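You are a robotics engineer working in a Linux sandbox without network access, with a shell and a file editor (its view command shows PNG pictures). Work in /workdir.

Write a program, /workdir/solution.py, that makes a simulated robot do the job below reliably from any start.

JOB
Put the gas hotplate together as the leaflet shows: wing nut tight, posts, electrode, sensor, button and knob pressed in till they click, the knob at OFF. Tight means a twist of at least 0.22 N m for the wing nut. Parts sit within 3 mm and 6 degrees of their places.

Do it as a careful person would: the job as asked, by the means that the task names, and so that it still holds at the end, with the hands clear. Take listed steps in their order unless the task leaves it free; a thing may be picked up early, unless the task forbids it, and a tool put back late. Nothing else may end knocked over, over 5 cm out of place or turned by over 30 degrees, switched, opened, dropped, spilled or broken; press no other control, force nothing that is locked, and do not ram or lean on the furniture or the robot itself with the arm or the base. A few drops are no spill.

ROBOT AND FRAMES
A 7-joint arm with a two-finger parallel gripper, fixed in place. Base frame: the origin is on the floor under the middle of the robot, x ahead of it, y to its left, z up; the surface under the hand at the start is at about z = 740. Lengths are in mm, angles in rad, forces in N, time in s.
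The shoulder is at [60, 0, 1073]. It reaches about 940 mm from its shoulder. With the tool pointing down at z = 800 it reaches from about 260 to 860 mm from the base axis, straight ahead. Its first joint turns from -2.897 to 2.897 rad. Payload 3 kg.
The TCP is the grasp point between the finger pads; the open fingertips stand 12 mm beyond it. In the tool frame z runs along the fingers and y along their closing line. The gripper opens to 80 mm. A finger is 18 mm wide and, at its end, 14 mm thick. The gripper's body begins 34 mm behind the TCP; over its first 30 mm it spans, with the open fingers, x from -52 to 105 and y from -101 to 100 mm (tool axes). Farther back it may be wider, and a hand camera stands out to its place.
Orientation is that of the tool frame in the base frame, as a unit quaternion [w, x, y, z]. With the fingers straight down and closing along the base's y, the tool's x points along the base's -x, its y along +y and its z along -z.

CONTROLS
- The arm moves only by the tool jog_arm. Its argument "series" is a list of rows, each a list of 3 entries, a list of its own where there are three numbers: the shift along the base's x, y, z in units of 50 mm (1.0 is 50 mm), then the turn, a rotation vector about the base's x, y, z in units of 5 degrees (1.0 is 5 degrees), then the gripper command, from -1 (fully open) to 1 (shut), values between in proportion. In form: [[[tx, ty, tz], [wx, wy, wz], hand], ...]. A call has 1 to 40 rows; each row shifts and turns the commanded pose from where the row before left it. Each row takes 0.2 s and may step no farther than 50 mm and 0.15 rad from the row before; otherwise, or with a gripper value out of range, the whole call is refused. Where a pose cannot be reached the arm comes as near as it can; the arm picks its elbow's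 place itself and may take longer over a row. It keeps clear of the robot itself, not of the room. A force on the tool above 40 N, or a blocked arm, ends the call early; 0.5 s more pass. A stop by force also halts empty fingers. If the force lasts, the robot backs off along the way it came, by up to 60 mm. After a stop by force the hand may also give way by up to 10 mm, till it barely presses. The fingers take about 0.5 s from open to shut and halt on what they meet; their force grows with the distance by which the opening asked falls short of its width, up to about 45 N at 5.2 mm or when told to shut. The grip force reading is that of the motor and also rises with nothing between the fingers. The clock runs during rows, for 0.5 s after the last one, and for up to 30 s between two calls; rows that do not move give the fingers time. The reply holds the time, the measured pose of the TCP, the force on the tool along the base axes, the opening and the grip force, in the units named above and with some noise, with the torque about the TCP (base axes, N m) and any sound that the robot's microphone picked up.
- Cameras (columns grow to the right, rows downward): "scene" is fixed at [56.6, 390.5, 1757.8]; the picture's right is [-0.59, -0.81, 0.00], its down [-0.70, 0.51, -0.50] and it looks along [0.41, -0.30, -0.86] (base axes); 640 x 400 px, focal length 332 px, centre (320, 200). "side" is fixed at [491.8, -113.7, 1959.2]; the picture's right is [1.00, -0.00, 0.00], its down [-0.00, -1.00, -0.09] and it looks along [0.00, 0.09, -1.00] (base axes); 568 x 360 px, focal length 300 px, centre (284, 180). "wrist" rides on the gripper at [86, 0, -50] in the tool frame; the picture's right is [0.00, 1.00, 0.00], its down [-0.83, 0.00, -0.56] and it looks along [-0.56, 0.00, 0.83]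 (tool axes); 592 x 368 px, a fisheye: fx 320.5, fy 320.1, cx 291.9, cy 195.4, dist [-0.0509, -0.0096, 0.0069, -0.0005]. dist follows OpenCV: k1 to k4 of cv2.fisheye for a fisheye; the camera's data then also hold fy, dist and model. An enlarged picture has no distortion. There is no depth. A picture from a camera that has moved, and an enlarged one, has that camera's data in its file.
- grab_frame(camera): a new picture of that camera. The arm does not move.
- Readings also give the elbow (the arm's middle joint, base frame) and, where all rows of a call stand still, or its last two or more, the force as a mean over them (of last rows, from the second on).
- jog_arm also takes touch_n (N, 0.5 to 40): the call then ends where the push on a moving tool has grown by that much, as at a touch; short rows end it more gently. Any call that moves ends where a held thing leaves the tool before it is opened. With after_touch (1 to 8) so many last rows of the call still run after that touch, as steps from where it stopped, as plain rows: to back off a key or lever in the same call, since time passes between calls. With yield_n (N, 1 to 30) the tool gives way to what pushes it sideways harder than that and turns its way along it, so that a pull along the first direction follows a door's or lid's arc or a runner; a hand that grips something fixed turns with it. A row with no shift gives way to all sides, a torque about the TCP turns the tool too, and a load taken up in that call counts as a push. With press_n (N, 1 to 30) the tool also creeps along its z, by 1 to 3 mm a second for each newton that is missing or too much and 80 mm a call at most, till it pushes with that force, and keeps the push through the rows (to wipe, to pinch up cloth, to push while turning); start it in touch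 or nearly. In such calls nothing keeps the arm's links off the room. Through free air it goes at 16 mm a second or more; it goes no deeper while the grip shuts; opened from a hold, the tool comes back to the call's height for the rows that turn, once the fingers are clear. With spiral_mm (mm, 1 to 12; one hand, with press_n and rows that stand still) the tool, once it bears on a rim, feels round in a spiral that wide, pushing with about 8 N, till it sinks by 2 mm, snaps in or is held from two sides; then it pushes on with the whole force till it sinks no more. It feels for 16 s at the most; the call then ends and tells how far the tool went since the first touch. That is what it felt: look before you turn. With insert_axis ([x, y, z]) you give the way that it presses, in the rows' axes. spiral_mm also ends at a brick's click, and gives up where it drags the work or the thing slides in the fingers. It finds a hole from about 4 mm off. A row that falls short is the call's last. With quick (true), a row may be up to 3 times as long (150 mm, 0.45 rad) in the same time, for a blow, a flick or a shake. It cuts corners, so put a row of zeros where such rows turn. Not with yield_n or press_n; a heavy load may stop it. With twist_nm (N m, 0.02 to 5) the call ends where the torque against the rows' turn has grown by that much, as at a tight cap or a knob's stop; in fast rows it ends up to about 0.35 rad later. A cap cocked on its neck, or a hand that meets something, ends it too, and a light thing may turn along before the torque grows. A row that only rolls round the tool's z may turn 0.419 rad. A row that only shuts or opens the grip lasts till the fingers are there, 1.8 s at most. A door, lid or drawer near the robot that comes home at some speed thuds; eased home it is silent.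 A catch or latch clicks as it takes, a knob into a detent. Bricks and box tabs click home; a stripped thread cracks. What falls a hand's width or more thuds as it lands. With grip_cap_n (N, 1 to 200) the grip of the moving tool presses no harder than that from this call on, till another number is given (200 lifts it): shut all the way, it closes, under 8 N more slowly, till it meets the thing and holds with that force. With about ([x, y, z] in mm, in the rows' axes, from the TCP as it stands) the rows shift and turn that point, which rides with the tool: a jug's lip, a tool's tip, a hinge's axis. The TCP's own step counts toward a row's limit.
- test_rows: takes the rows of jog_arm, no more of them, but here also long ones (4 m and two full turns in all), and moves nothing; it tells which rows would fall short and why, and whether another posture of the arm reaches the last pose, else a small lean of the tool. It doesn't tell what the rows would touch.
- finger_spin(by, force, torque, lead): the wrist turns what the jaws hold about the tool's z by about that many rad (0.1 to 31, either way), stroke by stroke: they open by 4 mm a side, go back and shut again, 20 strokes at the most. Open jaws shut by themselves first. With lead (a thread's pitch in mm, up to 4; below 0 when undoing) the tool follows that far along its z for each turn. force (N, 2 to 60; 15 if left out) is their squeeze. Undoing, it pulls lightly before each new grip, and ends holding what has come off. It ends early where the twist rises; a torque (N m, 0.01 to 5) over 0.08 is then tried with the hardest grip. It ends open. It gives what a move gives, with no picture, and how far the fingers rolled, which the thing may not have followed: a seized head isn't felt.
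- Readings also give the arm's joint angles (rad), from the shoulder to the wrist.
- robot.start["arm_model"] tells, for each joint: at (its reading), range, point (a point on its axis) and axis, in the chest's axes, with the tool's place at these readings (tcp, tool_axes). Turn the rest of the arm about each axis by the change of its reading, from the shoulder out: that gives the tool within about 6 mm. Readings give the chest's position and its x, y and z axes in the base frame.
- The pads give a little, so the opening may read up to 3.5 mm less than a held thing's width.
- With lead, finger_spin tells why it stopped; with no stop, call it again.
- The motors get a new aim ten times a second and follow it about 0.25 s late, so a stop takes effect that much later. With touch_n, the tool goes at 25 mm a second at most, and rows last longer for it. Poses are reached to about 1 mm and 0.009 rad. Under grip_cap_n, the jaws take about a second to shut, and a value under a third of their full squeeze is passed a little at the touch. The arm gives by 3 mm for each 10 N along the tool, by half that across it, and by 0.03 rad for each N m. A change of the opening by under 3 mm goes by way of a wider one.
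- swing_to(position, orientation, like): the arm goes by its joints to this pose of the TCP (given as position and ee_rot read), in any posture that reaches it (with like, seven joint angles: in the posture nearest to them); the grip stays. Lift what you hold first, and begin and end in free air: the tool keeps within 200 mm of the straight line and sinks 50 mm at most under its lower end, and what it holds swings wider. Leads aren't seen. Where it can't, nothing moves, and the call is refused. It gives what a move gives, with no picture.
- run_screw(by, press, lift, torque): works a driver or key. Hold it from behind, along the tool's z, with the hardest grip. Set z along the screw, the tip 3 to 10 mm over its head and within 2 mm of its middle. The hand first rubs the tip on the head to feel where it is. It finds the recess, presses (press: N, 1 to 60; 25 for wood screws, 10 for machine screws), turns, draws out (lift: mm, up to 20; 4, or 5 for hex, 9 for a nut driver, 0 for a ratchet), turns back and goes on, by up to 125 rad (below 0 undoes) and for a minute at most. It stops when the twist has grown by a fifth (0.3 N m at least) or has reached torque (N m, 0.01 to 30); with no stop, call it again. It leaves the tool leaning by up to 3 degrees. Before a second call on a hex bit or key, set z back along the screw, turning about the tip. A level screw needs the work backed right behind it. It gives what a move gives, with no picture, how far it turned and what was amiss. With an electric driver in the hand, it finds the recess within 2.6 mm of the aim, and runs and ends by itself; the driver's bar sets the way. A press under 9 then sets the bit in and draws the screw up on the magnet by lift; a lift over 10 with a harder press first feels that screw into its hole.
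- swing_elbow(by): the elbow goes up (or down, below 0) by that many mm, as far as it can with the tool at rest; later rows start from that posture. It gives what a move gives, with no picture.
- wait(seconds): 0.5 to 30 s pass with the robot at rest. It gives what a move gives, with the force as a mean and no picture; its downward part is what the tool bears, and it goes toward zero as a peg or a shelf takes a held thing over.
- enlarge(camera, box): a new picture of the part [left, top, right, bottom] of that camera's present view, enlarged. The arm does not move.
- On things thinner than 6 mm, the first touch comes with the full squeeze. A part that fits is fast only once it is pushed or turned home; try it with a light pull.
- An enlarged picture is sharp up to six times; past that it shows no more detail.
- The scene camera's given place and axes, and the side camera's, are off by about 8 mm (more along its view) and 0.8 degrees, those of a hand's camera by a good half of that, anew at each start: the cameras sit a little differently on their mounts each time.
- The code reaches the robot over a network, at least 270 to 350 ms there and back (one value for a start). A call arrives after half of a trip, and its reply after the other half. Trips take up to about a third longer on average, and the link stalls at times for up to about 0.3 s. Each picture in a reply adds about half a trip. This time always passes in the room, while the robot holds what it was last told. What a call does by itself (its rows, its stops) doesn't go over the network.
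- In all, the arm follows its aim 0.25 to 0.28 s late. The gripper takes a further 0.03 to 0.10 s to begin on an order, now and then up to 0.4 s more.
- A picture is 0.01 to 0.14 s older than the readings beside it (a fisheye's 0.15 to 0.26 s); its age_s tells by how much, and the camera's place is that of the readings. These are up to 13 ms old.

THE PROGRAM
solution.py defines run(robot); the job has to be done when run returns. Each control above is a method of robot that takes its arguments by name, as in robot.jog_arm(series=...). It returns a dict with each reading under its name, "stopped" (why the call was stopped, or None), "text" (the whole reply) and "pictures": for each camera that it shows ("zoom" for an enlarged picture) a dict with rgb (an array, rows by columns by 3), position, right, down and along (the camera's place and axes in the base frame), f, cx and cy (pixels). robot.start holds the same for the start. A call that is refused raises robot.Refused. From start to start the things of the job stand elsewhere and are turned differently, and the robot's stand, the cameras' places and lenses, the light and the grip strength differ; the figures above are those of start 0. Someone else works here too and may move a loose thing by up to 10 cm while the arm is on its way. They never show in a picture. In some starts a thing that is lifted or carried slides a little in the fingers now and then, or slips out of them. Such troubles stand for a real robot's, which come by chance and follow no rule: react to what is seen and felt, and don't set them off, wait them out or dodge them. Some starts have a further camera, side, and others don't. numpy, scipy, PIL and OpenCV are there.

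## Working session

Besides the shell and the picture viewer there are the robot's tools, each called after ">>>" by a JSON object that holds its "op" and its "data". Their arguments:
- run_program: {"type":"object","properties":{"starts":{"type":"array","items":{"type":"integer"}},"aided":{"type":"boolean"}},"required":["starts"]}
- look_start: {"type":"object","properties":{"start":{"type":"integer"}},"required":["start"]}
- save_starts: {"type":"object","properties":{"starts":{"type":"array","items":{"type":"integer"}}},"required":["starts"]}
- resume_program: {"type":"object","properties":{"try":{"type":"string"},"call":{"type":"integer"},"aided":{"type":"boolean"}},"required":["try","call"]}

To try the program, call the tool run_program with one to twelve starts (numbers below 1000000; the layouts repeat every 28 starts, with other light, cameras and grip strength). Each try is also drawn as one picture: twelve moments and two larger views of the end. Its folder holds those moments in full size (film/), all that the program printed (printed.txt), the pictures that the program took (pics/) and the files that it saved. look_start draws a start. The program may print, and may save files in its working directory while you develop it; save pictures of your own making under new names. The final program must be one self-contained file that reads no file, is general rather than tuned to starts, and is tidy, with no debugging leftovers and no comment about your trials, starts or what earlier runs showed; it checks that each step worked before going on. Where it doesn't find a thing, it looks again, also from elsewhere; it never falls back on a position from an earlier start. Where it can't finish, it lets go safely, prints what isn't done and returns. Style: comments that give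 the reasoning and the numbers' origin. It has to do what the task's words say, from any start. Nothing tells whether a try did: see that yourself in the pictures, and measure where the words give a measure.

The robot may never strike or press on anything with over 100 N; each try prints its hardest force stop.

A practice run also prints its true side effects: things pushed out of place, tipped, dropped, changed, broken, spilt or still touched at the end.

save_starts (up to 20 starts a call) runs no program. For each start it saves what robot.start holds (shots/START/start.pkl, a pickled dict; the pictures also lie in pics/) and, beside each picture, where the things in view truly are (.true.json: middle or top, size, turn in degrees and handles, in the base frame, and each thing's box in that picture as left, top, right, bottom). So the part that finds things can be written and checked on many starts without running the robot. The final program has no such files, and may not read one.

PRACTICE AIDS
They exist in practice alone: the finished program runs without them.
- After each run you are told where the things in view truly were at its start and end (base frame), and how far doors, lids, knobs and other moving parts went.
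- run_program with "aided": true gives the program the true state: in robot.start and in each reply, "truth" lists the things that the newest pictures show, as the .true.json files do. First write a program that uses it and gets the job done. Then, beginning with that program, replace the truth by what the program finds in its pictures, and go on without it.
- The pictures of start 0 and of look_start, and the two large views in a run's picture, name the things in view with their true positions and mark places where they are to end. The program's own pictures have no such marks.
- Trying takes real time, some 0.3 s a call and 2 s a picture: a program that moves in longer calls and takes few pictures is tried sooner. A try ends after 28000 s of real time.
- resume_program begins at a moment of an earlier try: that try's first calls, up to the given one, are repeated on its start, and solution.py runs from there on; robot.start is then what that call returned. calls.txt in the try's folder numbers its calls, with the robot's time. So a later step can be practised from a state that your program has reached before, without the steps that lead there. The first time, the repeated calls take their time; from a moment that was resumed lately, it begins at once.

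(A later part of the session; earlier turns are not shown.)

```bash
cd /workdir; cat dev/src/20_planner.py dev/src/30_hand.py; cat dev/off.py
```

```text
# ---------------------------------------------------------------- kinematics and clearance
# Joint angles are in radians. Costs have no unit and only rank choices: under 5 is easy,
# over 10 is awkward, and inf is impossible.

class Kinematics:
    """Forward and inverse kinematics of the arm model, for many postures at once."""

    def __init__(self, start):
        model = start["arm_model"]
        chest = move(*start["chest position"])
        chest[:3, :3] = np.array(start["chest axes"]).T
        self.zero = np.array(model["at"])
        self.low, self.high = np.array(model["range"]).T
        self.points = carry(chest, model["point"])
        self.axes = unit(np.array(model["axis"]) @ chest[:3, :3].T)
        tool = move(*model["tcp"])
        tool[:3, :3] = Rotation.from_matrix(np.array(model["tool_axes"]).T).as_matrix()
        self.tool = chest @ tool

    def forward(self, q):
        """Tool poses, and the point and the axis of each joint."""
        pose = np.tile(np.eye(4), (len(q), 1, 1))
        points, axes = [], []
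        for point, axis, angle in zip(self.points, self.axes, (q - self.zero).T):
            points.append(pose[:, :3, :3] @ point + pose[:, :3, 3])
            axes.append(pose[:, :3, :3] @ axis)
            cross = np.cross(np.eye(3), axis)
            joint = np.tile(np.eye(4), (len(q), 1, 1))
            joint[:, :3, :3] += (np.sin(angle)[:, None, None] * cross
                                 + (1 - np.cos(angle))[:, None, None] * (cross @ cross))
            joint[:, :3, 3] = point - joint[:, :3, :3] @ point
            pose = pose @ joint
        return pose @ self.tool, np.stack(points, 1), np.stack(axes, 1)

    def jacobian(self, q):
        """Tool poses and Jacobians, with 300 mm weighed like one radian."""
        pose, points, axes = self.forward(q)
        linear = np.cross(axes, pose[:, None, :3, 3] - points) / 300
        return pose, np.concatenate([linear, axes], 2).transpose(0, 2, 1)

    def solve(self, goals, q, rounds=40, relax=0.25):
        """Damped least squares from q; the spare freedom backs away from the joints' ends."""
        q = np.array(q, float)
        for k in range(rounds + 1):
            pose, jac = self.jacobian(q)
            spin = Rotation.from_matrix(goals[:, :3, :3] @ pose[:, :3, :3].transpose(0, 2, 1))
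            error = np.hstack([(goals[:, :3, 3] - pose[:, :3, 3]) / 300, spin.as_rotvec()])
            if k == rounds:
                return q, length(error) < 0.004
            wish = 2 * (np.maximum(self.low + 0.6 - q, 0) - np.maximum(q - self.high + 0.6, 0))
            wish[:, 2] -= 0.4 * q[:, 2]  # keeps the elbow up
            wish *= relax if k < rounds - 6 else 0
            rest = error[..., None] - jac @ wish[..., None]
            square = jac @ jac.transpose(0, 2, 1) + 2e-3 * np.eye(6)
            step = wish + (jac.transpose(0, 2, 1) @ np.linalg.solve(square, rest))[..., 0]
            step *= np.minimum(1, 0.5 / (np.abs(step).max(1, keepdims=True) + 1e-9))
            q = np.clip(q + step, self.low, self.high)

    def strain(self, q):
        """Cost of a posture: near a joint's end, near a singular one, or with the elbow low."""
        room = np.minimum(q - self.low, self.high - q).min(1)
        agility = np.linalg.svd(self.jacobian(q)[1], compute_uv=False)[:, -1]
        cost = 12 * np.maximum(0.45 - room, 0) + 20 * np.maximum(0.25 - agility, 0) + 0.5 * q[:, 2] ** 2
        return np.where((room > 0.08) & (agility > 0.07), cost, np.inf)

    def postures(self, goals):
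        """The best of a few elbow-up postures for each pose, and its cost (inf: out of reach)."""
        offset = goals[:, :3, 3] - 200 * goals[:, :3, 2] - self.points[0]
        bearing = np.arctan2(offset[:, 1], offset[:, 0])
        yaw = np.arctan2(-goals[:, 1, 0] - goals[:, 0, 1], goals[:, 1, 1] - goals[:, 0, 0])
        middle = (self.low[6] + self.high[6]) / 2
        best, least = np.zeros((len(goals), 7)), np.full(len(goals), np.inf)
        # Close to the base the elbow would fold too far, unless the wrist is rolled round to face inward.
        # That is a last resort: the wrist is then near a singularity, and straight moves swing the elbow about.
        for swivel, roll in ((0, 0), (0.7, 0), (-0.7, 0), (0, 2.4), (0, -2.4)):
            wanted = np.isinf(least) & (length(offset[:, :2]) < 350) if roll else np.full(len(goals), True)
            if wanted.any():
                seed = [0, 0.4, 0, 2.6, roll, -0.1, 0] if roll else [0, 0.2, swivel, 1.9, 0, 1, 0]
                q = np.tile(seed, (len(goals), 1))
                q[:, 0] = bearing - 0.8 * swivel
                q[:, 6] = middle + wrapped(bearing - yaw + swivel - roll - middle, 2 * np.pi)
                q, solved = self.solve(goals[wanted], np.clip(q[wanted], self.low, self.high))
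                cost = np.where(solved, self.strain(q) + 15 * bool(roll), np.inf)
                best[wanted] = np.where((cost < least[wanted])[:, None], q, best[wanted])
                least[wanted] = np.minimum(cost, least[wanted])
        return best, least

    def spare_reach(self, goals):
        """How much farther the arm could stretch at each pose, whatever the joints' ends."""
        shoulder, elbow, wrist = self.points[[1, 3, 5]]
        offset, seen = carry(inverse(self.tool), wrist), carry(inverse(goals), shoulder[None])[:, 0]
        needed = np.hypot(length(seen[:, :2]) - length(offset[:2]), seen[:, 2] - offset[2])
        return length(elbow - shoulder) + length(wrist - elbow) - needed

    def links(self, q):
        """Tool poses, and points on the undersides of balls that cover the forearm and the wrist (110 mm thick)."""
        pose, points, axes = self.forward(q)
        elbow, wrist = points[:, 3], points[:, 5]
        balls = [elbow + t * (wrist - elbow) for t in (0, 0.35, 0.7, 1)]
        balls += [wrist + side * axes[:, 5] for side in (-70, 70)]
        balls += [pose[:, :3, 3] - back * pose[:, :3, 2] for back in (130, 200, 250)]
        bowl = [(*polar(55 * np.cos(dip), bearing), -55 * np.sin(dip))
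                for dip, step in ((0, 30), (0.55, 36), (1.1, 72), (1.57, 360)) for bearing in range(0, 360, step)]
        return pose, (np.stack(balls, 1)[:, :, None] + bowl).reshape(len(q), -1, 3)


# The gripper's body, its flange, the bracket behind and the camera in the tool frame: the task's
# figures, refined by touching the table's edge with each side.
PALM = np.concatenate([shell((-17, -96, -42), (17, 96, -34), 8), shell((-21, -101, -70), (21, 101, -42), 10),
                       shell((-24, -101, -100), (24, 101, -70), 15), shell((-30, -50, -110), (30, 50, -70), 15),
                       shell((-52, -16, -105), (-21, 16, -43), 10),
                       shell((21, -16, -60), (100, 16, -47), 8), shell((30, -14, -100), (109, 14, -62), 12)])
# A finger is 18 x 14 mm at the tip and 21 x 26 mm at the root.
FINGER = shell((-9, 0, -34), (9, 14, 12), 4.7)
FINGER[:, :2] *= 1 + (12 - FINGER[:, 2:]) / (320, 54)
TIP = FINGER[FINGER[:, 2] == 12]


def finger_points(opening, finger=FINGER):
    """Both fingers at this opening, or at each of several."""
    points = finger + np.multiply.outer(opening, Y)[..., None, :] / 2
    return np.concatenate([points, points * [1, -1, 1]], -2)


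class HeightMap:
    """The highest thing over each 2 mm cell; hands come and go vertically, so that suffices."""
    CELL, CORNER, SIZE = 2.0, np.array([-300.0, -1200.0]), (800, 1200)  # the arm's reach, and 250 mm more

    def __init__(self):
        self.heights = np.full(self.SIZE, TABLE, np.float32)
        self.grown = {}

    def cells(self, points):
        index = np.rint((points[..., :2] - self.CORNER) / self.CELL).astype(np.int32)
        return np.clip(index[..., 0], 0, self.SIZE[0] - 1), np.clip(index[..., 1], 0, self.SIZE[1] - 1)

    def add(self, points):
        np.maximum.at(self.heights, self.cells(points), points[:, 2])

    def places(self):
        return np.dstack([np.indices(self.SIZE).transpose(1, 2, 0) * self.CELL + self.CORNER, self.heights])

    def under(self, points):
        return self.heights[self.cells(points)]

    def headroom(self, points, aside):
        """For each set of points: its least height above all that is within that distance to the side."""
        if aside not in self.grown:
            size = 2 * int(round(aside / self.CELL)) + 1
            self.grown[aside] = cv2.dilate(self.heights, cv2.getStructuringElement(cv2.MORPH_ELLIPSE, (size, size)))
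        return (points[..., 2] - self.grown[aside][self.cells(points)]).min(-1)

    def clears(self, points, aside, above):
        return self.headroom(points, aside) >= above

    def crowding(self, poses, opening):
        """Cost of the hand's nearness to things at each pose (inf: too near)."""
        fingers = carry(poses, finger_points(opening))
        cost = np.where(self.clears(fingers, 2, 0.8), 2.0 * ~self.clears(fingers, 4, 0.8), np.inf)
        free = np.isfinite(cost)
        if free.any():
            palm = carry(poses[free], PALM)
            extra = 3.0 * ~self.clears(palm, 10, 7) + 1.0 * ~self.clears(palm, 20, 7)
            cost[free] += np.where(self.clears(palm, 6, 3), extra, np.inf)
        return cost


# ---------------------------------------------------------------- motion

HANDY = 550.0  # the distance from the base's axis at which the arm moves most freely


class Hand:
    """The robot's controls, with the pose that it was last told to take."""

    def __init__(self, robot):
        self.robot = robot
        self.kin = Kinematics(robot.start)
        self.opening = 80.0  # as commanded
        self.load = None  # points of the held thing in the tool frame
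        self.held_width = 0.0
        self.last_held = None  # where it was last felt between the pads
        self.clicks = 0  # parts heard snapping in, less those heard popping out
        self.note(robot.start)
        self.aim = self.pose

    def note(self, reply):
        """Takes in a reply's readings. The pads give by 3.5 mm at most, so 4 mm less width means a lost part."""
        w, x, y, z = reply["ee_rot"]
        self.pose = move(*reply["position"])
        self.pose[:3, :3] = Rotation.from_quat([x, y, z, w]).as_matrix()
        self.q = np.array(reply["joint angles"])
        self.width = reply["width"]
        self.force = np.array(reply.get("mean force", reply["wrist_force"]))
        heard = " ".join(line for line in reply["text"].split("\n") if line.startswith("heard"))
        self.clicks += heard.count("snap") - heard.count("pop")
        if self.load is not None and self.width < self.held_width - 4:
            self.load = None
            self.aim = self.pose
            raise Trouble("the part slipped out of the fingers")
        self.last_held = self.pose[:3, 3]
        return reply

    def rows(self, goals, step, settle):
        """Rows along straight lines through the goals: step mm and step / 6 degrees each at most.

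        jog_arm counts in 50 mm and 5 degrees, and refuses a row that turns by much more than 8 degrees.
        """
        rows, start, grip = [], self.aim, 1 - self.opening / 40
        for goal in goals:
            shift, spin = difference(goal, start)
            count = int(np.ceil(max(length(shift) / step, length(spin) / min(8, max(step / 6, 2)), 1e-6)))
            rows += [[(shift / count / 50).tolist(), (spin / count / 5).tolist(), grip]] * count
            start = goal
        return rows + [[[0, 0, 0], [0, 0, 0], grip]] * settle

    def go(self, *goals, step=40, settle=0, **options):
        """Moves in straight lines; True if it got there without a stop."""
        rows = self.rows(goals, step, settle)
        for first in range(0, len(rows), 40):
            reply = self.note(self.robot.jog_arm(series=rows[first:first + 40], **options))
            short = "out of reach" in reply["text"] and length(difference(goals[-1], self.pose)[0]) > 3
            if reply["stopped"] or (short and first + 40 >= len(rows)):
                self.aim = self.pose
                return False
        self.aim = self.pose if "press_n" in options else goals[-1]
        return True

    def rise(self, height, **options):
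        return self.go(move(z=height) @ self.aim, **options)

    def set_opening(self, opening, **options):
        self.opening = float(np.clip(opening, 0, 80))
        self.go(self.aim, settle=1, **options)

    def release(self, opening):
        self.load = None
        self.set_opening(opening)

    def outline(self):
        """Points on the hand and on its load, in the tool frame."""
        parts = [PALM[::3], finger_points(max(self.width, self.opening))[::5]]
        return np.concatenate(parts + ([] if self.load is None else [self.load]))

    def path_is_free(self, world, start, end):
        """Is the straight line in joint space well clear, for the hand, its load and the arm?"""
        count = int(np.abs(end - start).max() / 0.04) + 3
        poses, balls = self.kin.links(np.linspace(start, end, count))
        return world.clears(carry(poses, self.outline()), 20, 20).all() and world.clears(balls, 20, 20).all()

    def swing(self, goal, q):
        """One joint move; halved where swing_to's bounds (200 mm aside, 50 mm down) might bend it."""
        places = self.kin.forward(np.linspace(self.q, q, 9))[0][:, :3, 3]
        aside = length(places - np.linspace(places[0], places[-1], 9)).max()
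        if aside < 150 and places[:, 2].min() > min(places[0, 2], places[-1, 2]) - 35:
            x, y, z, w = Rotation.from_matrix(goal[:3, :3]).as_quat().tolist()
            try:
                reply = self.note(self.robot.swing_to(position=goal[:3, 3].tolist(),
                                                      orientation=[w, x, y, z], like=q.tolist()))
                self.aim = self.pose if reply["stopped"] else goal
                if reply["stopped"]:
                    raise Trouble("the arm was stopped on its way")
                return
            except self.robot.Refused:
                if np.abs(q - self.q).max() < 0.5:  # so short that a straight move is much the same
                    return self.reach(goal)
        half = (self.q + q) / 2
        self.swing(self.kin.forward(half[None])[0][0], half)
        self.swing(goal, q)

    def reach(self, *goals, **options):
        if not self.go(*goals, **options):
            raise Trouble("the hand did not get there")

    def lifts(self, world, pose, q):
        """Ways up from a pose to where the hand is free to swing: each a list of poses, with its last posture.

        They lead straight up as far as the arm can follow. Then the tool rights itself and makes for a handier reach.
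        """
        found, way = [], []
        for up in (0, 25, 25, 25, 25, 50, 50, 75):
            inward = 30 * np.sign(length(pose[:2, 3]) - HANDY) * unit(pose[:2, 3])
            righting = np.clip(np.degrees(np.cross(Z, -pose[2, :3])), -20, 20)
            options = np.array([move(*-shift * inward) @ pose @ turn(righting, share)
                                for shift, share in ((0, 0), (0, 0.5), (0, 1), (1, 0), (1, 1))])
            postures, solved = self.kin.solve(move(z=up) @ options, [q] * len(options), 10, 0)
            solved[1:] &= world.clears(carry(options[1:], self.outline()), 6, 5) & bool(up)
            if up and not solved.any():
                break
            best = (solved * (1 + np.isfinite(self.kin.strain(postures)))).argmax()
            pose, q = move(z=up) @ options[best], postures[best]
            way = way + [pose]
            found += [(way, q)] * bool(self.path_is_free(world, q, q))
        return found

    def routes(self, world, goal, q):
        """Ways up from here and from the goal, and the postures between: direct ones first, then detours."""
        pairs = sorted(product(self.lifts(world, self.aim, self.q), self.lifts(world, goal, q)),
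                       key=lambda pair: sum(way[-1][2, 3] for way, _ in pair))
        yield from ((up, down, [start, end]) for (up, start), (down, end) in pairs)
        places = np.linspace(self.pose[:2, 3], goal[:2, 3], 3)
        stops, costs = self.kin.postures(np.array([move(*place, TABLE + 300) @ pointing_down(yaw)
                                                   for place in (*places, *HANDY * unit(places))
                                                   for yaw in range(0, 360, 30)]))
        costs += length(stops - self.q) + length(stops - q)
        for k, ((up, start), (down, end)) in product(np.argsort(costs)[:np.isfinite(costs).sum()], pairs[-1:]):
            yield up, down, [start, stops[k], end]

    def set_out(self, world, goal, q):
        """Goes up to the start of a free route; returns its way down and its further postures.

        On the way up the arm picks its elbow's place itself; if that spoils the route, another is sought.
        """
        for _ in range(4):
            for up, down, postures in self.routes(world, goal, q):
                if all(self.path_is_free(world, start, end) for start, end in zip(postures, postures[1:])):
                    break
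            else:
                break
            if up[1:]:
                self.reach(*up[1:], step=26)
            if np.abs(self.q - postures[0]).max() < 0.3 or self.path_is_free(world, self.q, postures[1]):
                return down, postures[1:]
        raise Trouble("there is no free way")

    def travel(self, world, goal, q):
        """Goes up, across by the joints and down to goal, no higher than the things ask for."""
        down, postures = self.set_out(world, goal, q)
        for stop in postures[:-1]:
            self.swing(self.kin.forward(stop[None])[0][0], stop)
        self.swing(down[-1], postures[-1])
        if down[1:]:
            self.reach(*down[-2::-1], step=26)

    def rate(self, world, poses, opening):
        """Postures and costs for working at these poses and coming down on them from above."""
        cost = world.crowding(poses, np.minimum(opening, 80))
        q = np.zeros((len(poses), 7))
        free = np.isfinite(cost)
        if free.any():
            q[free], strain = self.kin.postures(poses[free])
            above, solved = self.kin.solve(move(z=70) @ poses[free], q[free], 10, 0)
            clear = world.clears(self.kin.links(q[free])[1], 10, 10)
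            cost[free] += np.where(solved & clear, np.maximum(strain, self.kin.strain(above)), np.inf)
        return q, cost


import glob,pickle,time,types,sys
from PIL import Image
exec(''.join(open(f).read() for f in sorted(glob.glob('/workdir/dev/src/*.py'))))
np.set_printoptions(precision=1,suppress=True,linewidth=200)
LOGS={int(f.split('start')[1].split('/')[0]):f for f in glob.glob('/workdir/runs/0[12][09]_start*/log.pkl')}
def mkview(d,mount): return View(d['picture'],mount,types.SimpleNamespace(pose=d['pose'],width=d['width']))
def load(n):
    L=pickle.load(open(LOGS[n],'rb'))
    for k in L:
        if isinstance(L[k],list) and k!='truth': L[k]=[mkview(d,L['mount']) for d in L[k]]
    return L
def mont(ims,nc,out='/tmp/a.png',scale=1):
    ims=[np.clip(i,0,255).astype(np.uint8) for i in ims]
    if scale!=1: ims=[cv2.resize(i,None,fx=scale,fy=scale,interpolation=cv2.INTER_AREA) for i in ims]
    h=max(i.shape[0] for i in ims); w=max(i.shape[1] for i in ims)
    W=np.zeros((h*((len(ims)+nc-1)//nc),w*nc,3),np.uint8)
    for k,i in enumerate(ims):
        if i.ndim==2: i=np.dstack([i]*3)
        W[k//nc*h:k//nc*h+i.shape[0],k%nc*w:k%nc*w+i.shape[1]]=i
    Image.fromarray(W).save(out)
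def draw(v,outline,pose,im=None,col=(255,0,255)):
    im=v.rgb.copy() if im is None else im
    for u in v.project(carry(pose,outline(carry(inverse(pose),v.pose[:3,3]))[:,:3])):
        if np.abs(u).max()<5000: cv2.circle(im,(int(round(u[0]*16)),int(round(u[1]*16))),14,col,-1,cv2.LINE_AA,4)
    return im
def fit_shape(inst,make,par,slack=FLAT,sigmas=(4,3,2,1.5,1,1,.7,.7),free=None,tint=None):
    """inst: list of [views,pose]; make(par)->outline"""
    par=dict(par); keys=free or list(par)
    for sg in sigmas:
        H=np.eye(len(keys))*.3; g=np.zeros(len(keys)); sup=[]
        for it in inst:
            it[1],s=fit(it[0],make(par),it[1],slack,(sg,sg),tint); sup.append(s)
            for v in it[0]:
                e=carry(inverse(it[1]),v.pose[:3,3]); m=make(par)(e); P=carry(it[1],m[:,:3])
                px,n,off,w,seen=v.edges(P,m[:,3:]@it[1][:3,:3].T,np.ceil(2.5*sg+1),tint); J=[]
                for k in keys:
                    m2=make({**par,k:par[k]+.01})(e)
                    J.append(((v.project(carry(it[1],m2[:,:3]))[seen]-px)*n).sum(1)*100 if len(m2)==len(m) else 0*n[:,0])
                J=np.array(J).T; near=w*np.exp(-.5*(off/sg)**2); M=near.sum(1); t=(near*off).sum(1)/(M+1e-9); W=M/(M+.15)
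                H+=(J.T*W)@J; g+=(J.T*W)@t
        for k,d in zip(keys,np.linalg.solve(H,g)): par[k]+=d
    print({k:round(float(x),2) for k,x in par.items()},np.round(sup,2).tolist()); return par
def close(L,name): return [(k,L[k],[t for t in L['truth'] if tuple(t['centre'])==k[2]][0]) for k in L if isinstance(k,tuple) and name in k[1]]

def tpose(t,z=None): return upright(*t['centre'][:2],TABLE if z is None else z,t['yaw'])
def ortho(views,frame,xs,ys,cell,z):
    x,y=np.meshgrid(np.arange(*xs,cell),np.arange(*ys,cell)); acc=0;ws=0
    for v in views:
        px=v.project(carry(frame,np.stack([x,y,0*x+z],-1))); c=v.sample(v.rgb,px).astype(float); s=v.sample(v.open,px)>0; e=carry(inverse(frame),v.pose[:3,3])
        w=s*np.exp(-np.hypot(x-e[0],y-e[1])/15); acc=acc+c*w[...,None]; ws=ws+w
    return (acc/(ws[...,None]+1e-30))[::-1]
```

```bash
cd /workdir; cat dev/src/80_moves.py
```

```text
# ---------------------------------------------------------------- picking up and putting down

# A grip is the tool's pose on the part. It is taken at pose, in the posture start, and brings the part to
# target, in the posture end.
Transfer = namedtuple("Transfer", "cost grip pose start target end opening askew", defaults=(80, False))
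Drag = namedtuple("Drag", "cost pose start shift")

SLIDE = 5.5  # how far a part may slide down between the pads and still be held


def tip_depth(lean):
    """How far the lowest corner of a leaning finger lies below the TCP."""
    return 12 * np.cos(np.radians(lean)) + 9 * abs(np.sin(np.radians(lean)))


def grips_from_above(height, yaws=range(0, 360, 15), leans=(0,)):
    """Tool poses in a part's frame, each with a cost; a lean gains reach but is second best."""
    return [(move(z=height + tip_depth(lean) - 12) @ pointing_down(yaw, lean), abs(lean) / 6)
            for lean in leans for yaw in yaws]


class Mover:
    """Carries parts from where they lie to where they are wanted."""

    def __init__(self, hand, eye, scene):
        self.hand, self.eye, self.scene = hand, eye, scene
        self.held = self.grip = self.origin = None
        self.failures = []  # poses of the tool at which a grip came to nothing

    def obstacles(self, part):
        """The map without the part itself; only an arm's spigot can be in the hand's way."""
        world = self.scene.map(but=part)
        if part.kind is ARM:
            world.add(carry(part.pose, ARM.spigot))
        return world

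    def plan(self, part, grips, width, targets, surcharge=0.0):
        """The easiest pair of a grip and a target, or None if the hand has no room for any."""
        grips, costs = map(np.array, zip(*grips))
        world, poses = self.obstacles(part), part.pose @ grips
        starts, effort = self.hand.rate(world, poses, width + 9)
        best = self.pair(part, grips, poses, starts, costs + effort, width, targets, surcharge)[0]
        return best and best._replace(opening=self.room_to_open(world, best.pose, width))

    def pair(self, part, grips, poses, starts, costs, width, targets, surcharge):
        """Adds to each grip's cost that of its easiest target; returns the best transfer and its grip's index."""
        world, best, index = self.scene.map(but=part), None, None
        costs = costs + 0.2 * length(starts - self.hand.q)
        for failure in self.failures:  # the same grip would most likely fail in the same way
            near = length(poses[:, :3, 3] - failure[:3, 3]) < 8
            costs += 4 * (near & (abs(poses[:, :3, 1] @ failure[:3, 1]) > 0.93))
        for k in np.argsort(costs)[:60]:
            if not costs[k] + np.min(surcharge) + 0.7 < (best.cost if best else np.inf):
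                break
            ends, total = self.hand.rate(world, targets @ grips[k], width + 9)
            total += costs[k] + surcharge + 0.15 * length(ends - starts[k])
            j = total.argmin()
            if total[j] < (best.cost if best else np.inf):
                best, index = Transfer(total[j], grips[k], poses[k], starts[k], targets[j], ends[j]), k
        return best, index

    def arrange(self, part, grips, width, targets, surcharge=0.0):
        """The plan for a part; one that is hemmed in is drawn clear instead, and has to be measured again."""
        transfer = self.plan(part, grips, width, targets, surcharge)
        if transfer is None and not (part.kind in PEGS and tilt_of(part.pose) < 45):
            self.drag(part, self.plan_drag(part, grips, width, targets, surcharge))
            raise Trouble(f"the {part.kind.name} was hemmed in, and has been drawn clear")
        return transfer

    def free_shifts(self, part, world):
        """Straight ways along which a part can slide without climbing anything or falling far."""
        shifts = np.array([(*polar(distance, bearing), 0) for distance in (12, 24, 38, 54, 72, 92, 120, 160, 220)
                           for bearing in range(0, 360, 8)])
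        solid = carry(part.pose, part.kind.solid[::len(part.kind.solid) // 200])
        ways = solid + np.linspace(0, 1, 24)[:, None, None, None] * shifts[:, None]
        buried = (ways[..., 2] < world.under(ways) - 3).mean(-1)
        middles = ways.mean(2)
        fall = world.under(middles[0]) - world.under(middles).min(0)
        return shifts[(buried.max(0) < buried[0] + 0.006) & (fall < 10) & self.scene.on_table(middles[-1], 20)]

    def fingertip_poses(self, part):
        """Poses of the shut fingertips on top of a part, each with a cost: flat on it, or with one edge."""
        body, alone = BODIES[part.kind], HeightMap()
        alone.add(carry(part.pose, part.kind.solid))
        spots = [body.middle] + [spot for spot in body.core[::2] if 8 < length(spot - body.middle) < 25]
        touches = [(0, x, y) for x, y in ((0, 0), (7, 0), (-7, 0), (0, 10), (0, -10))]
        touches += [(lean, -9 * np.sign(lean), 0) for lean in (20, -20, 35, -35, 48)]
        poses, costs = map(np.array, zip(*(
            (move(*carry(part.pose, spot)) @ pointing_down(yaw, lean) @ move(-x, -y, -12),
             abs(lean) / 20 + 0.5 * bool(x or y) + length(spot - body.middle) / 15)
            for spot in spots for lean, x, y in touches for yaw in range(0, 360, 15))))
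        poses[:, 2, 3] -= alone.headroom(carry(poses, finger_points(0)), 2)
        return poses, costs

    def plan_drag(self, part, grips, width, targets, surcharge=0.0):
        """The best way to draw a part to where one of the grips has room, or None."""
        hand, world, pose = self.hand, self.scene.map(but=part), part.pose
        holds, tolls = map(np.array, zip(*grips))

        def promise(shift):
            poses = move(*shift) @ pose @ holds
            stretch = np.maximum(40 - hand.kin.spare_reach(poses), 0) ** 2 / 100
            return (tolls + stretch + world.crowding(poses, width + 9)).min() + length(shift) / 40

        tips, costs = self.fingertip_poses(part)
        starts, effort = hand.rate(world, tips, 0)
        order = np.argsort(costs + effort)[:min(150, np.isfinite(effort).sum())]
        tips, starts, costs = tips[order], starts[order], (costs + effort)[order]
        shifts, drags = self.free_shifts(part, world) if len(order) else [], []
        for hope, shift in sorted(((promise(shift), shift) for shift in shifts), key=lambda s: s[0])[:40]:
            if len(drags) == 4 or np.isinf(hope):
                break
            ends, solved = hand.kin.solve(move(*shift) @ tips, starts, 15, 0)
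            shares = np.linspace(1, 0, int(length(shift) / 15) + 2, endpoint=False)
            total = costs + np.max([world.crowding(move(*share * shift) @ tips, 0) for share in shares], 0)
            total[~solved | np.isinf(hand.kin.strain(ends))] = np.inf
            if np.isfinite(total.min()):
                part.pose, k = move(*shift) @ pose, total.argmin()
                transfer, part.pose = self.plan(part, grips, width, targets, surcharge), pose
                if transfer:
                    drags.append(Drag(transfer.cost + total[k] / 2 + length(shift) / 40, tips[k], starts[k], shift))
        return min(drags, key=lambda drag: drag.cost, default=None)

    def drag(self, part, drag):
        """The pads grip far better than the table does, so a light press on a part's top takes it along."""
        if drag is None:
            raise Trouble(f"the hand has no room to take the {part.kind.name}")
        hand = self.hand
        hand.set_opening(0)
        self.hover(self.scene.map(), drag.pose, drag.start, 20)
        if abs(self.lower(drag.pose, 2, beyond=7, step=1.5)) < 6:
            hand.rise(-1.8, step=1, settle=1)  # the arm gives 3 mm for each 10 N
            start = hand.aim
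            hand.go(move(*drag.shift) @ start, step=4, touch_n=10)
            part.pose = move(*(hand.aim - start)[:2, 3]) @ part.pose
        hand.rise(50, step=8)

    def plan_askew(self, part, width, targets, surcharge):
        """For an arm or a fallen peg that cannot be drawn clear either: the fingers come down askew and off centre.

        Shutting then sweeps the bar to the middle and into line, from up to about 60 degrees off.
        Few such poses are free, so the best of many random ones are improved step by step.
        """
        if part.kind is ARM:
            roll = ARM.uppermost(part.pose)
            to_bar, half, half_length = turn(X, roll), ARM.half_height(roll), 49
        else:
            body = BODIES[part.kind]
            to_bar, half, half_length = move(*body.middle) @ turn(Y, -90), body.thickness, np.ptp(body.core) / 2 + 4
        bar, kin = part.pose @ to_bar, self.hand.kin
        world, others = self.scene.map(), self.scene.map(but=part)
        outline = carry(inverse(to_bar), part.kind.solid[::40])

        def build(choices):
            place, skew, pitch, tip, offset, lift, opening, side = choices.T
            poses, grips = np.tile(np.eye(4), (2, len(choices), 1, 1))
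            for stack, angles in ((poses, (skew + 180 * (side > 0), pitch, tip)),
                                  (grips, (180 * (side > 0), pitch, 0 * tip))):
                stack[:, :3, :3] = Rotation.from_euler("ZYX", np.stack(angles, 1), True).as_matrix() * [-1, 1, -1]
            slope = np.abs(poses[:, 2, 1])
            height = tip_depth(pitch) + slope * (opening / 2 + 14) + lift - half
            poses[:, :3, 3] = grips[:, :3, 3] = np.stack([place, 0 * place, height], 1)
            poses[:, :2, 3] += (offset * (opening / 2 - 8))[:, None] * poses[:, :2, 1]
            bite = 2 * half - lift - slope * (opening / 2 + 20)  # how far the higher pad reaches down the bar
            touch = np.abs(place) + 9 / np.cos(np.radians(skew)) + 6 * np.abs(np.tan(np.radians(skew)))
            swept = carry(bar @ poses @ inverse(grips), outline + 3 * Z)
            cost = (np.abs(skew) / 25 + np.abs(offset) * opening / 30 + np.abs(tip) / 8 + np.abs(pitch) / 40
                    + np.maximum(8 - bite, 0) ** 2 / 4 + np.maximum(touch + 7 - half_length, 0) ** 2 / 20
                    + 100 * (swept[..., 2] < others.under(swept)).mean(1))
            shutting = np.concatenate([finger_points(opening * share, TIP) for share in (0, 0.33, 0.66)], 1)
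            cost += 20 * ~others.clears(carry(bar @ poses, shutting), 0, 0)
            return bar @ poses, to_bar @ grips, opening, cost

        def score(choices):
            poses, _, opening, cost = build(choices)
            fingers, palm = carry(poses, finger_points(opening)[:, ::2]), carry(poses, PALM[::2])
            margins = (fingers, 2, 1, 10), (fingers, 4, 1, 2), (palm, 6, 3, 10), (palm, 10, 7, 3)
            for points, aside, above, toll in margins:
                lack = np.maximum(above - world.headroom(points, aside), 0)
                cost += toll * ((lack > 0) + lack / 50)
            spare = kin.spare_reach(poses)
            return cost + np.maximum(30 - spare, 0) ** 2 / 80 + 15 * (spare < 7)

        low = np.array([5 - half_length, -66, -50, -10, -1, 1.5, 20, -1])
        high = np.array([half_length - 5, 66, 50, 10, 1, 7, 80, 1])
        choices = np.random.uniform(low, high, (16, 1000, 8))
        choices = np.concatenate([batch[np.argsort(score(batch))[:8]] for batch in choices])
        for spread in np.geomspace(0.15, 0.02, 20):
            noise = np.random.normal(0, spread, (8, *choices.shape)) * (np.arange(8) > 0)[:, None, None]
            trials = np.clip(choices + noise * (high - low), low, high)
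            scores = score(trials.reshape(-1, 8)).reshape(8, -1)
            choices = trials[scores.argmin(0), np.arange(len(choices))]
        poses, grips, openings, costs = build(choices)
        starts, effort = self.hand.rate(world, poses, openings)
        best, k = self.pair(part, grips, poses, starts, np.where(costs < 20, costs + effort, np.inf),
                            width, targets, surcharge)
        return best and best._replace(opening=openings[k], askew=True)

    @staticmethod
    def room_to_open(world, pose, width):
        """The widest of a few openings that crowds the fingers no more than the narrowest."""
        openings = np.minimum(width + np.array([26, 18, 13, 9]), 80)
        return openings[world.crowding(np.array([pose] * 4), openings).argmin()]

    def hover(self, world, pose, q, height):
        above = move(z=height) @ pose
        self.hand.travel(world, above, self.hand.kin.solve(above[None], q[None], 10, 0)[0][0])

    def grasp(self, part, transfer, width):
        """Comes down on a part and shuts; the width read shows whether it is between the pads."""
        hand, pose = self.hand, transfer.pose
        hand.set_opening(transfer.opening)
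        self.hover(self.scene.map(), pose, transfer.start, 55)
        if not self.scene.still_there(part):
            raise Trouble(f"the {part.kind.name} has been moved")
        if not hand.go(pose, step=6, touch_n=5):
            self.failures.append(pose)
            self.scene.bumps += 1
            raise Trouble(f"the fingers met something at the {part.kind.name}")
        # Shutting centres the part between the pads and squares it to them; the rest of the offset stays.
        shift, spin = difference(inverse(pose) @ hand.pose, np.eye(4))
        self.grip = transfer.grip @ move(shift[0], 0, shift[2]) @ turn(Y, spin[1])
        if transfer.askew:  # a gentle pinch shoves nothing aside; the full squeeze comes above the drum's rim
            hand.set_opening(0, grip_cap_n=6)
            hand.rise(90 if hand.width > width - 2 else 0, step=6)
        hand.set_opening(0, grip_cap_n=200)
        if abs(hand.width - width) > 2:
            self.scene.misses += [part.centre] * part.rough * (2 if hand.width < 4 else 1)
            self.failures.append(pose)
            hand.go(pose, step=6, touch_n=3)
            hand.set_opening(transfer.opening)
            raise Trouble(f"the fingers missed the {part.kind.name}")
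        self.held, self.origin = part, (pose, transfer.start)
        # It may slide down in the fingers, or swing down where it is pinched near one end.
        solid = carry(inverse(self.grip), part.kind.solid[::23])
        hand.load = np.vstack([solid + 10 * Z] + [move(z=length(solid).max())[None, :3, 3]] * transfer.askew)
        hand.held_width = hand.width
        self.scene.parts.remove(part)

    def fetch(self, part, transfer, width, height):
        """Picks a part up and holds it this high over its target; returns the tool's pose at the target."""
        if transfer is None:
            raise Trouble(f"the hand has no room to take the {part.kind.name}")
        self.grasp(part, transfer, width)
        if not transfer.askew:
            self.hand.reach(move(z=25) @ self.hand.aim, step=5)
        goal = transfer.target @ self.grip
        # The part may have slid down in the fingers, so the last 25 mm go by touch.
        self.hover(self.scene.map(), goal, transfer.end, height + 25)
        self.lower(move(z=height) @ goal, 3, beyond=0, step=5)
        return goal

    def lower(self, goal, force, beyond=3, step=2):
        """Goes down till the force has grown by that much; returns how far above goal that was."""
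        self.hand.go(move(z=-beyond) @ goal, step=step, touch_n=force)
        return self.hand.pose[2, 3] - goal[2, 3]

    def feel_for_hole(self, goal, force):
        """Lets the robot search in a spiral with what bears on a rim; returns the height left."""
        self.hand.go(self.hand.aim, settle=6, press_n=force, spiral_mm=5, insert_axis=[0, 0, -1])
        return self.hand.pose[2, 3] - goal[2, 3]

    def insert(self, goal, forces):
        """Lowers a part that may rub in its hole, or miss it by a little; True if it is home.

        A part that has slid down in the fingers is home that much sooner, and firm there.
        """
        before = np.inf
        for force in forces:
            gap = self.lower(goal, force)
            if gap < 1.2 or (gap < SLIDE and before - gap < 0.6):
                return True
            before = gap
        return gap < SLIDE or self.feel_for_hole(goal, forces[-1]) < SLIDE

    def feel_height(self, top, force=2):
        """Touches a level surface with the shut fingertips; returns how far above that pose it lies."""
        hand, world = self.hand, self.scene.map()
        grips, costs = map(np.array, zip(*grips_from_above(12, leans=(0, 20, -20))))
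        q, effort = hand.rate(world, move(z=3) @ top @ grips, 0)
        k = (costs + effort + 0.5 * length(q - hand.q)).argmin()
        hand.set_opening(0)
        self.hover(world, top @ grips[k], q[k], 16)
        gap = self.lower(top @ grips[k], force, beyond=4 + force, step=1.5)
        hand.rise(force + 2, step=1.5)
        hand.rise(25, step=12)
        return gap

    def let_go(self, pose, width, fitted=False, rough=False):
        """Opens, rises clear and notes that the part now lies at this pose."""
        part, hand = self.held, self.hand
        part.pose, part.fitted, part.rough, self.held = pose, fitted, rough, None
        hand.release(self.room_to_open(self.scene.map(), hand.pose, width))
        self.scene.parts.append(part)
        hand.rise(55, step=12)

    def recover(self):
        """After trouble: puts back what is held, or else sets it down; and brings the hand clear."""
        hand = self.hand
        with suppress(Trouble):
            if hand.load is not None:
                pose, q = self.origin
                self.failures.append(pose)
                hand.rise(25, step=8)
                self.hover(self.scene.map(), pose, q, 25)
                self.lower(pose, 3, step=4)
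                return self.let_go(pose @ inverse(self.grip), hand.width, rough=self.held.rough)
        with suppress(Trouble):
            if hand.load is not None:
                hand.rise(TABLE - hand.pose[2, 3], step=4, touch_n=3)
        if self.held is not None:
            part = Part(self.held.kind, hand.pose @ inverse(self.grip), fallen=True)
            stops = int(length((hand.last_held - part.centre)[:2]) / 150 + 1.5)
            part.trail = list(np.linspace(part.centre, hand.last_held, stops)[1:])
            self.scene.parts.append(part)
        self.held = None
        hand.release(max(hand.opening, min(hand.width + 10, 80)))
        hand.rise(70, step=12)
```

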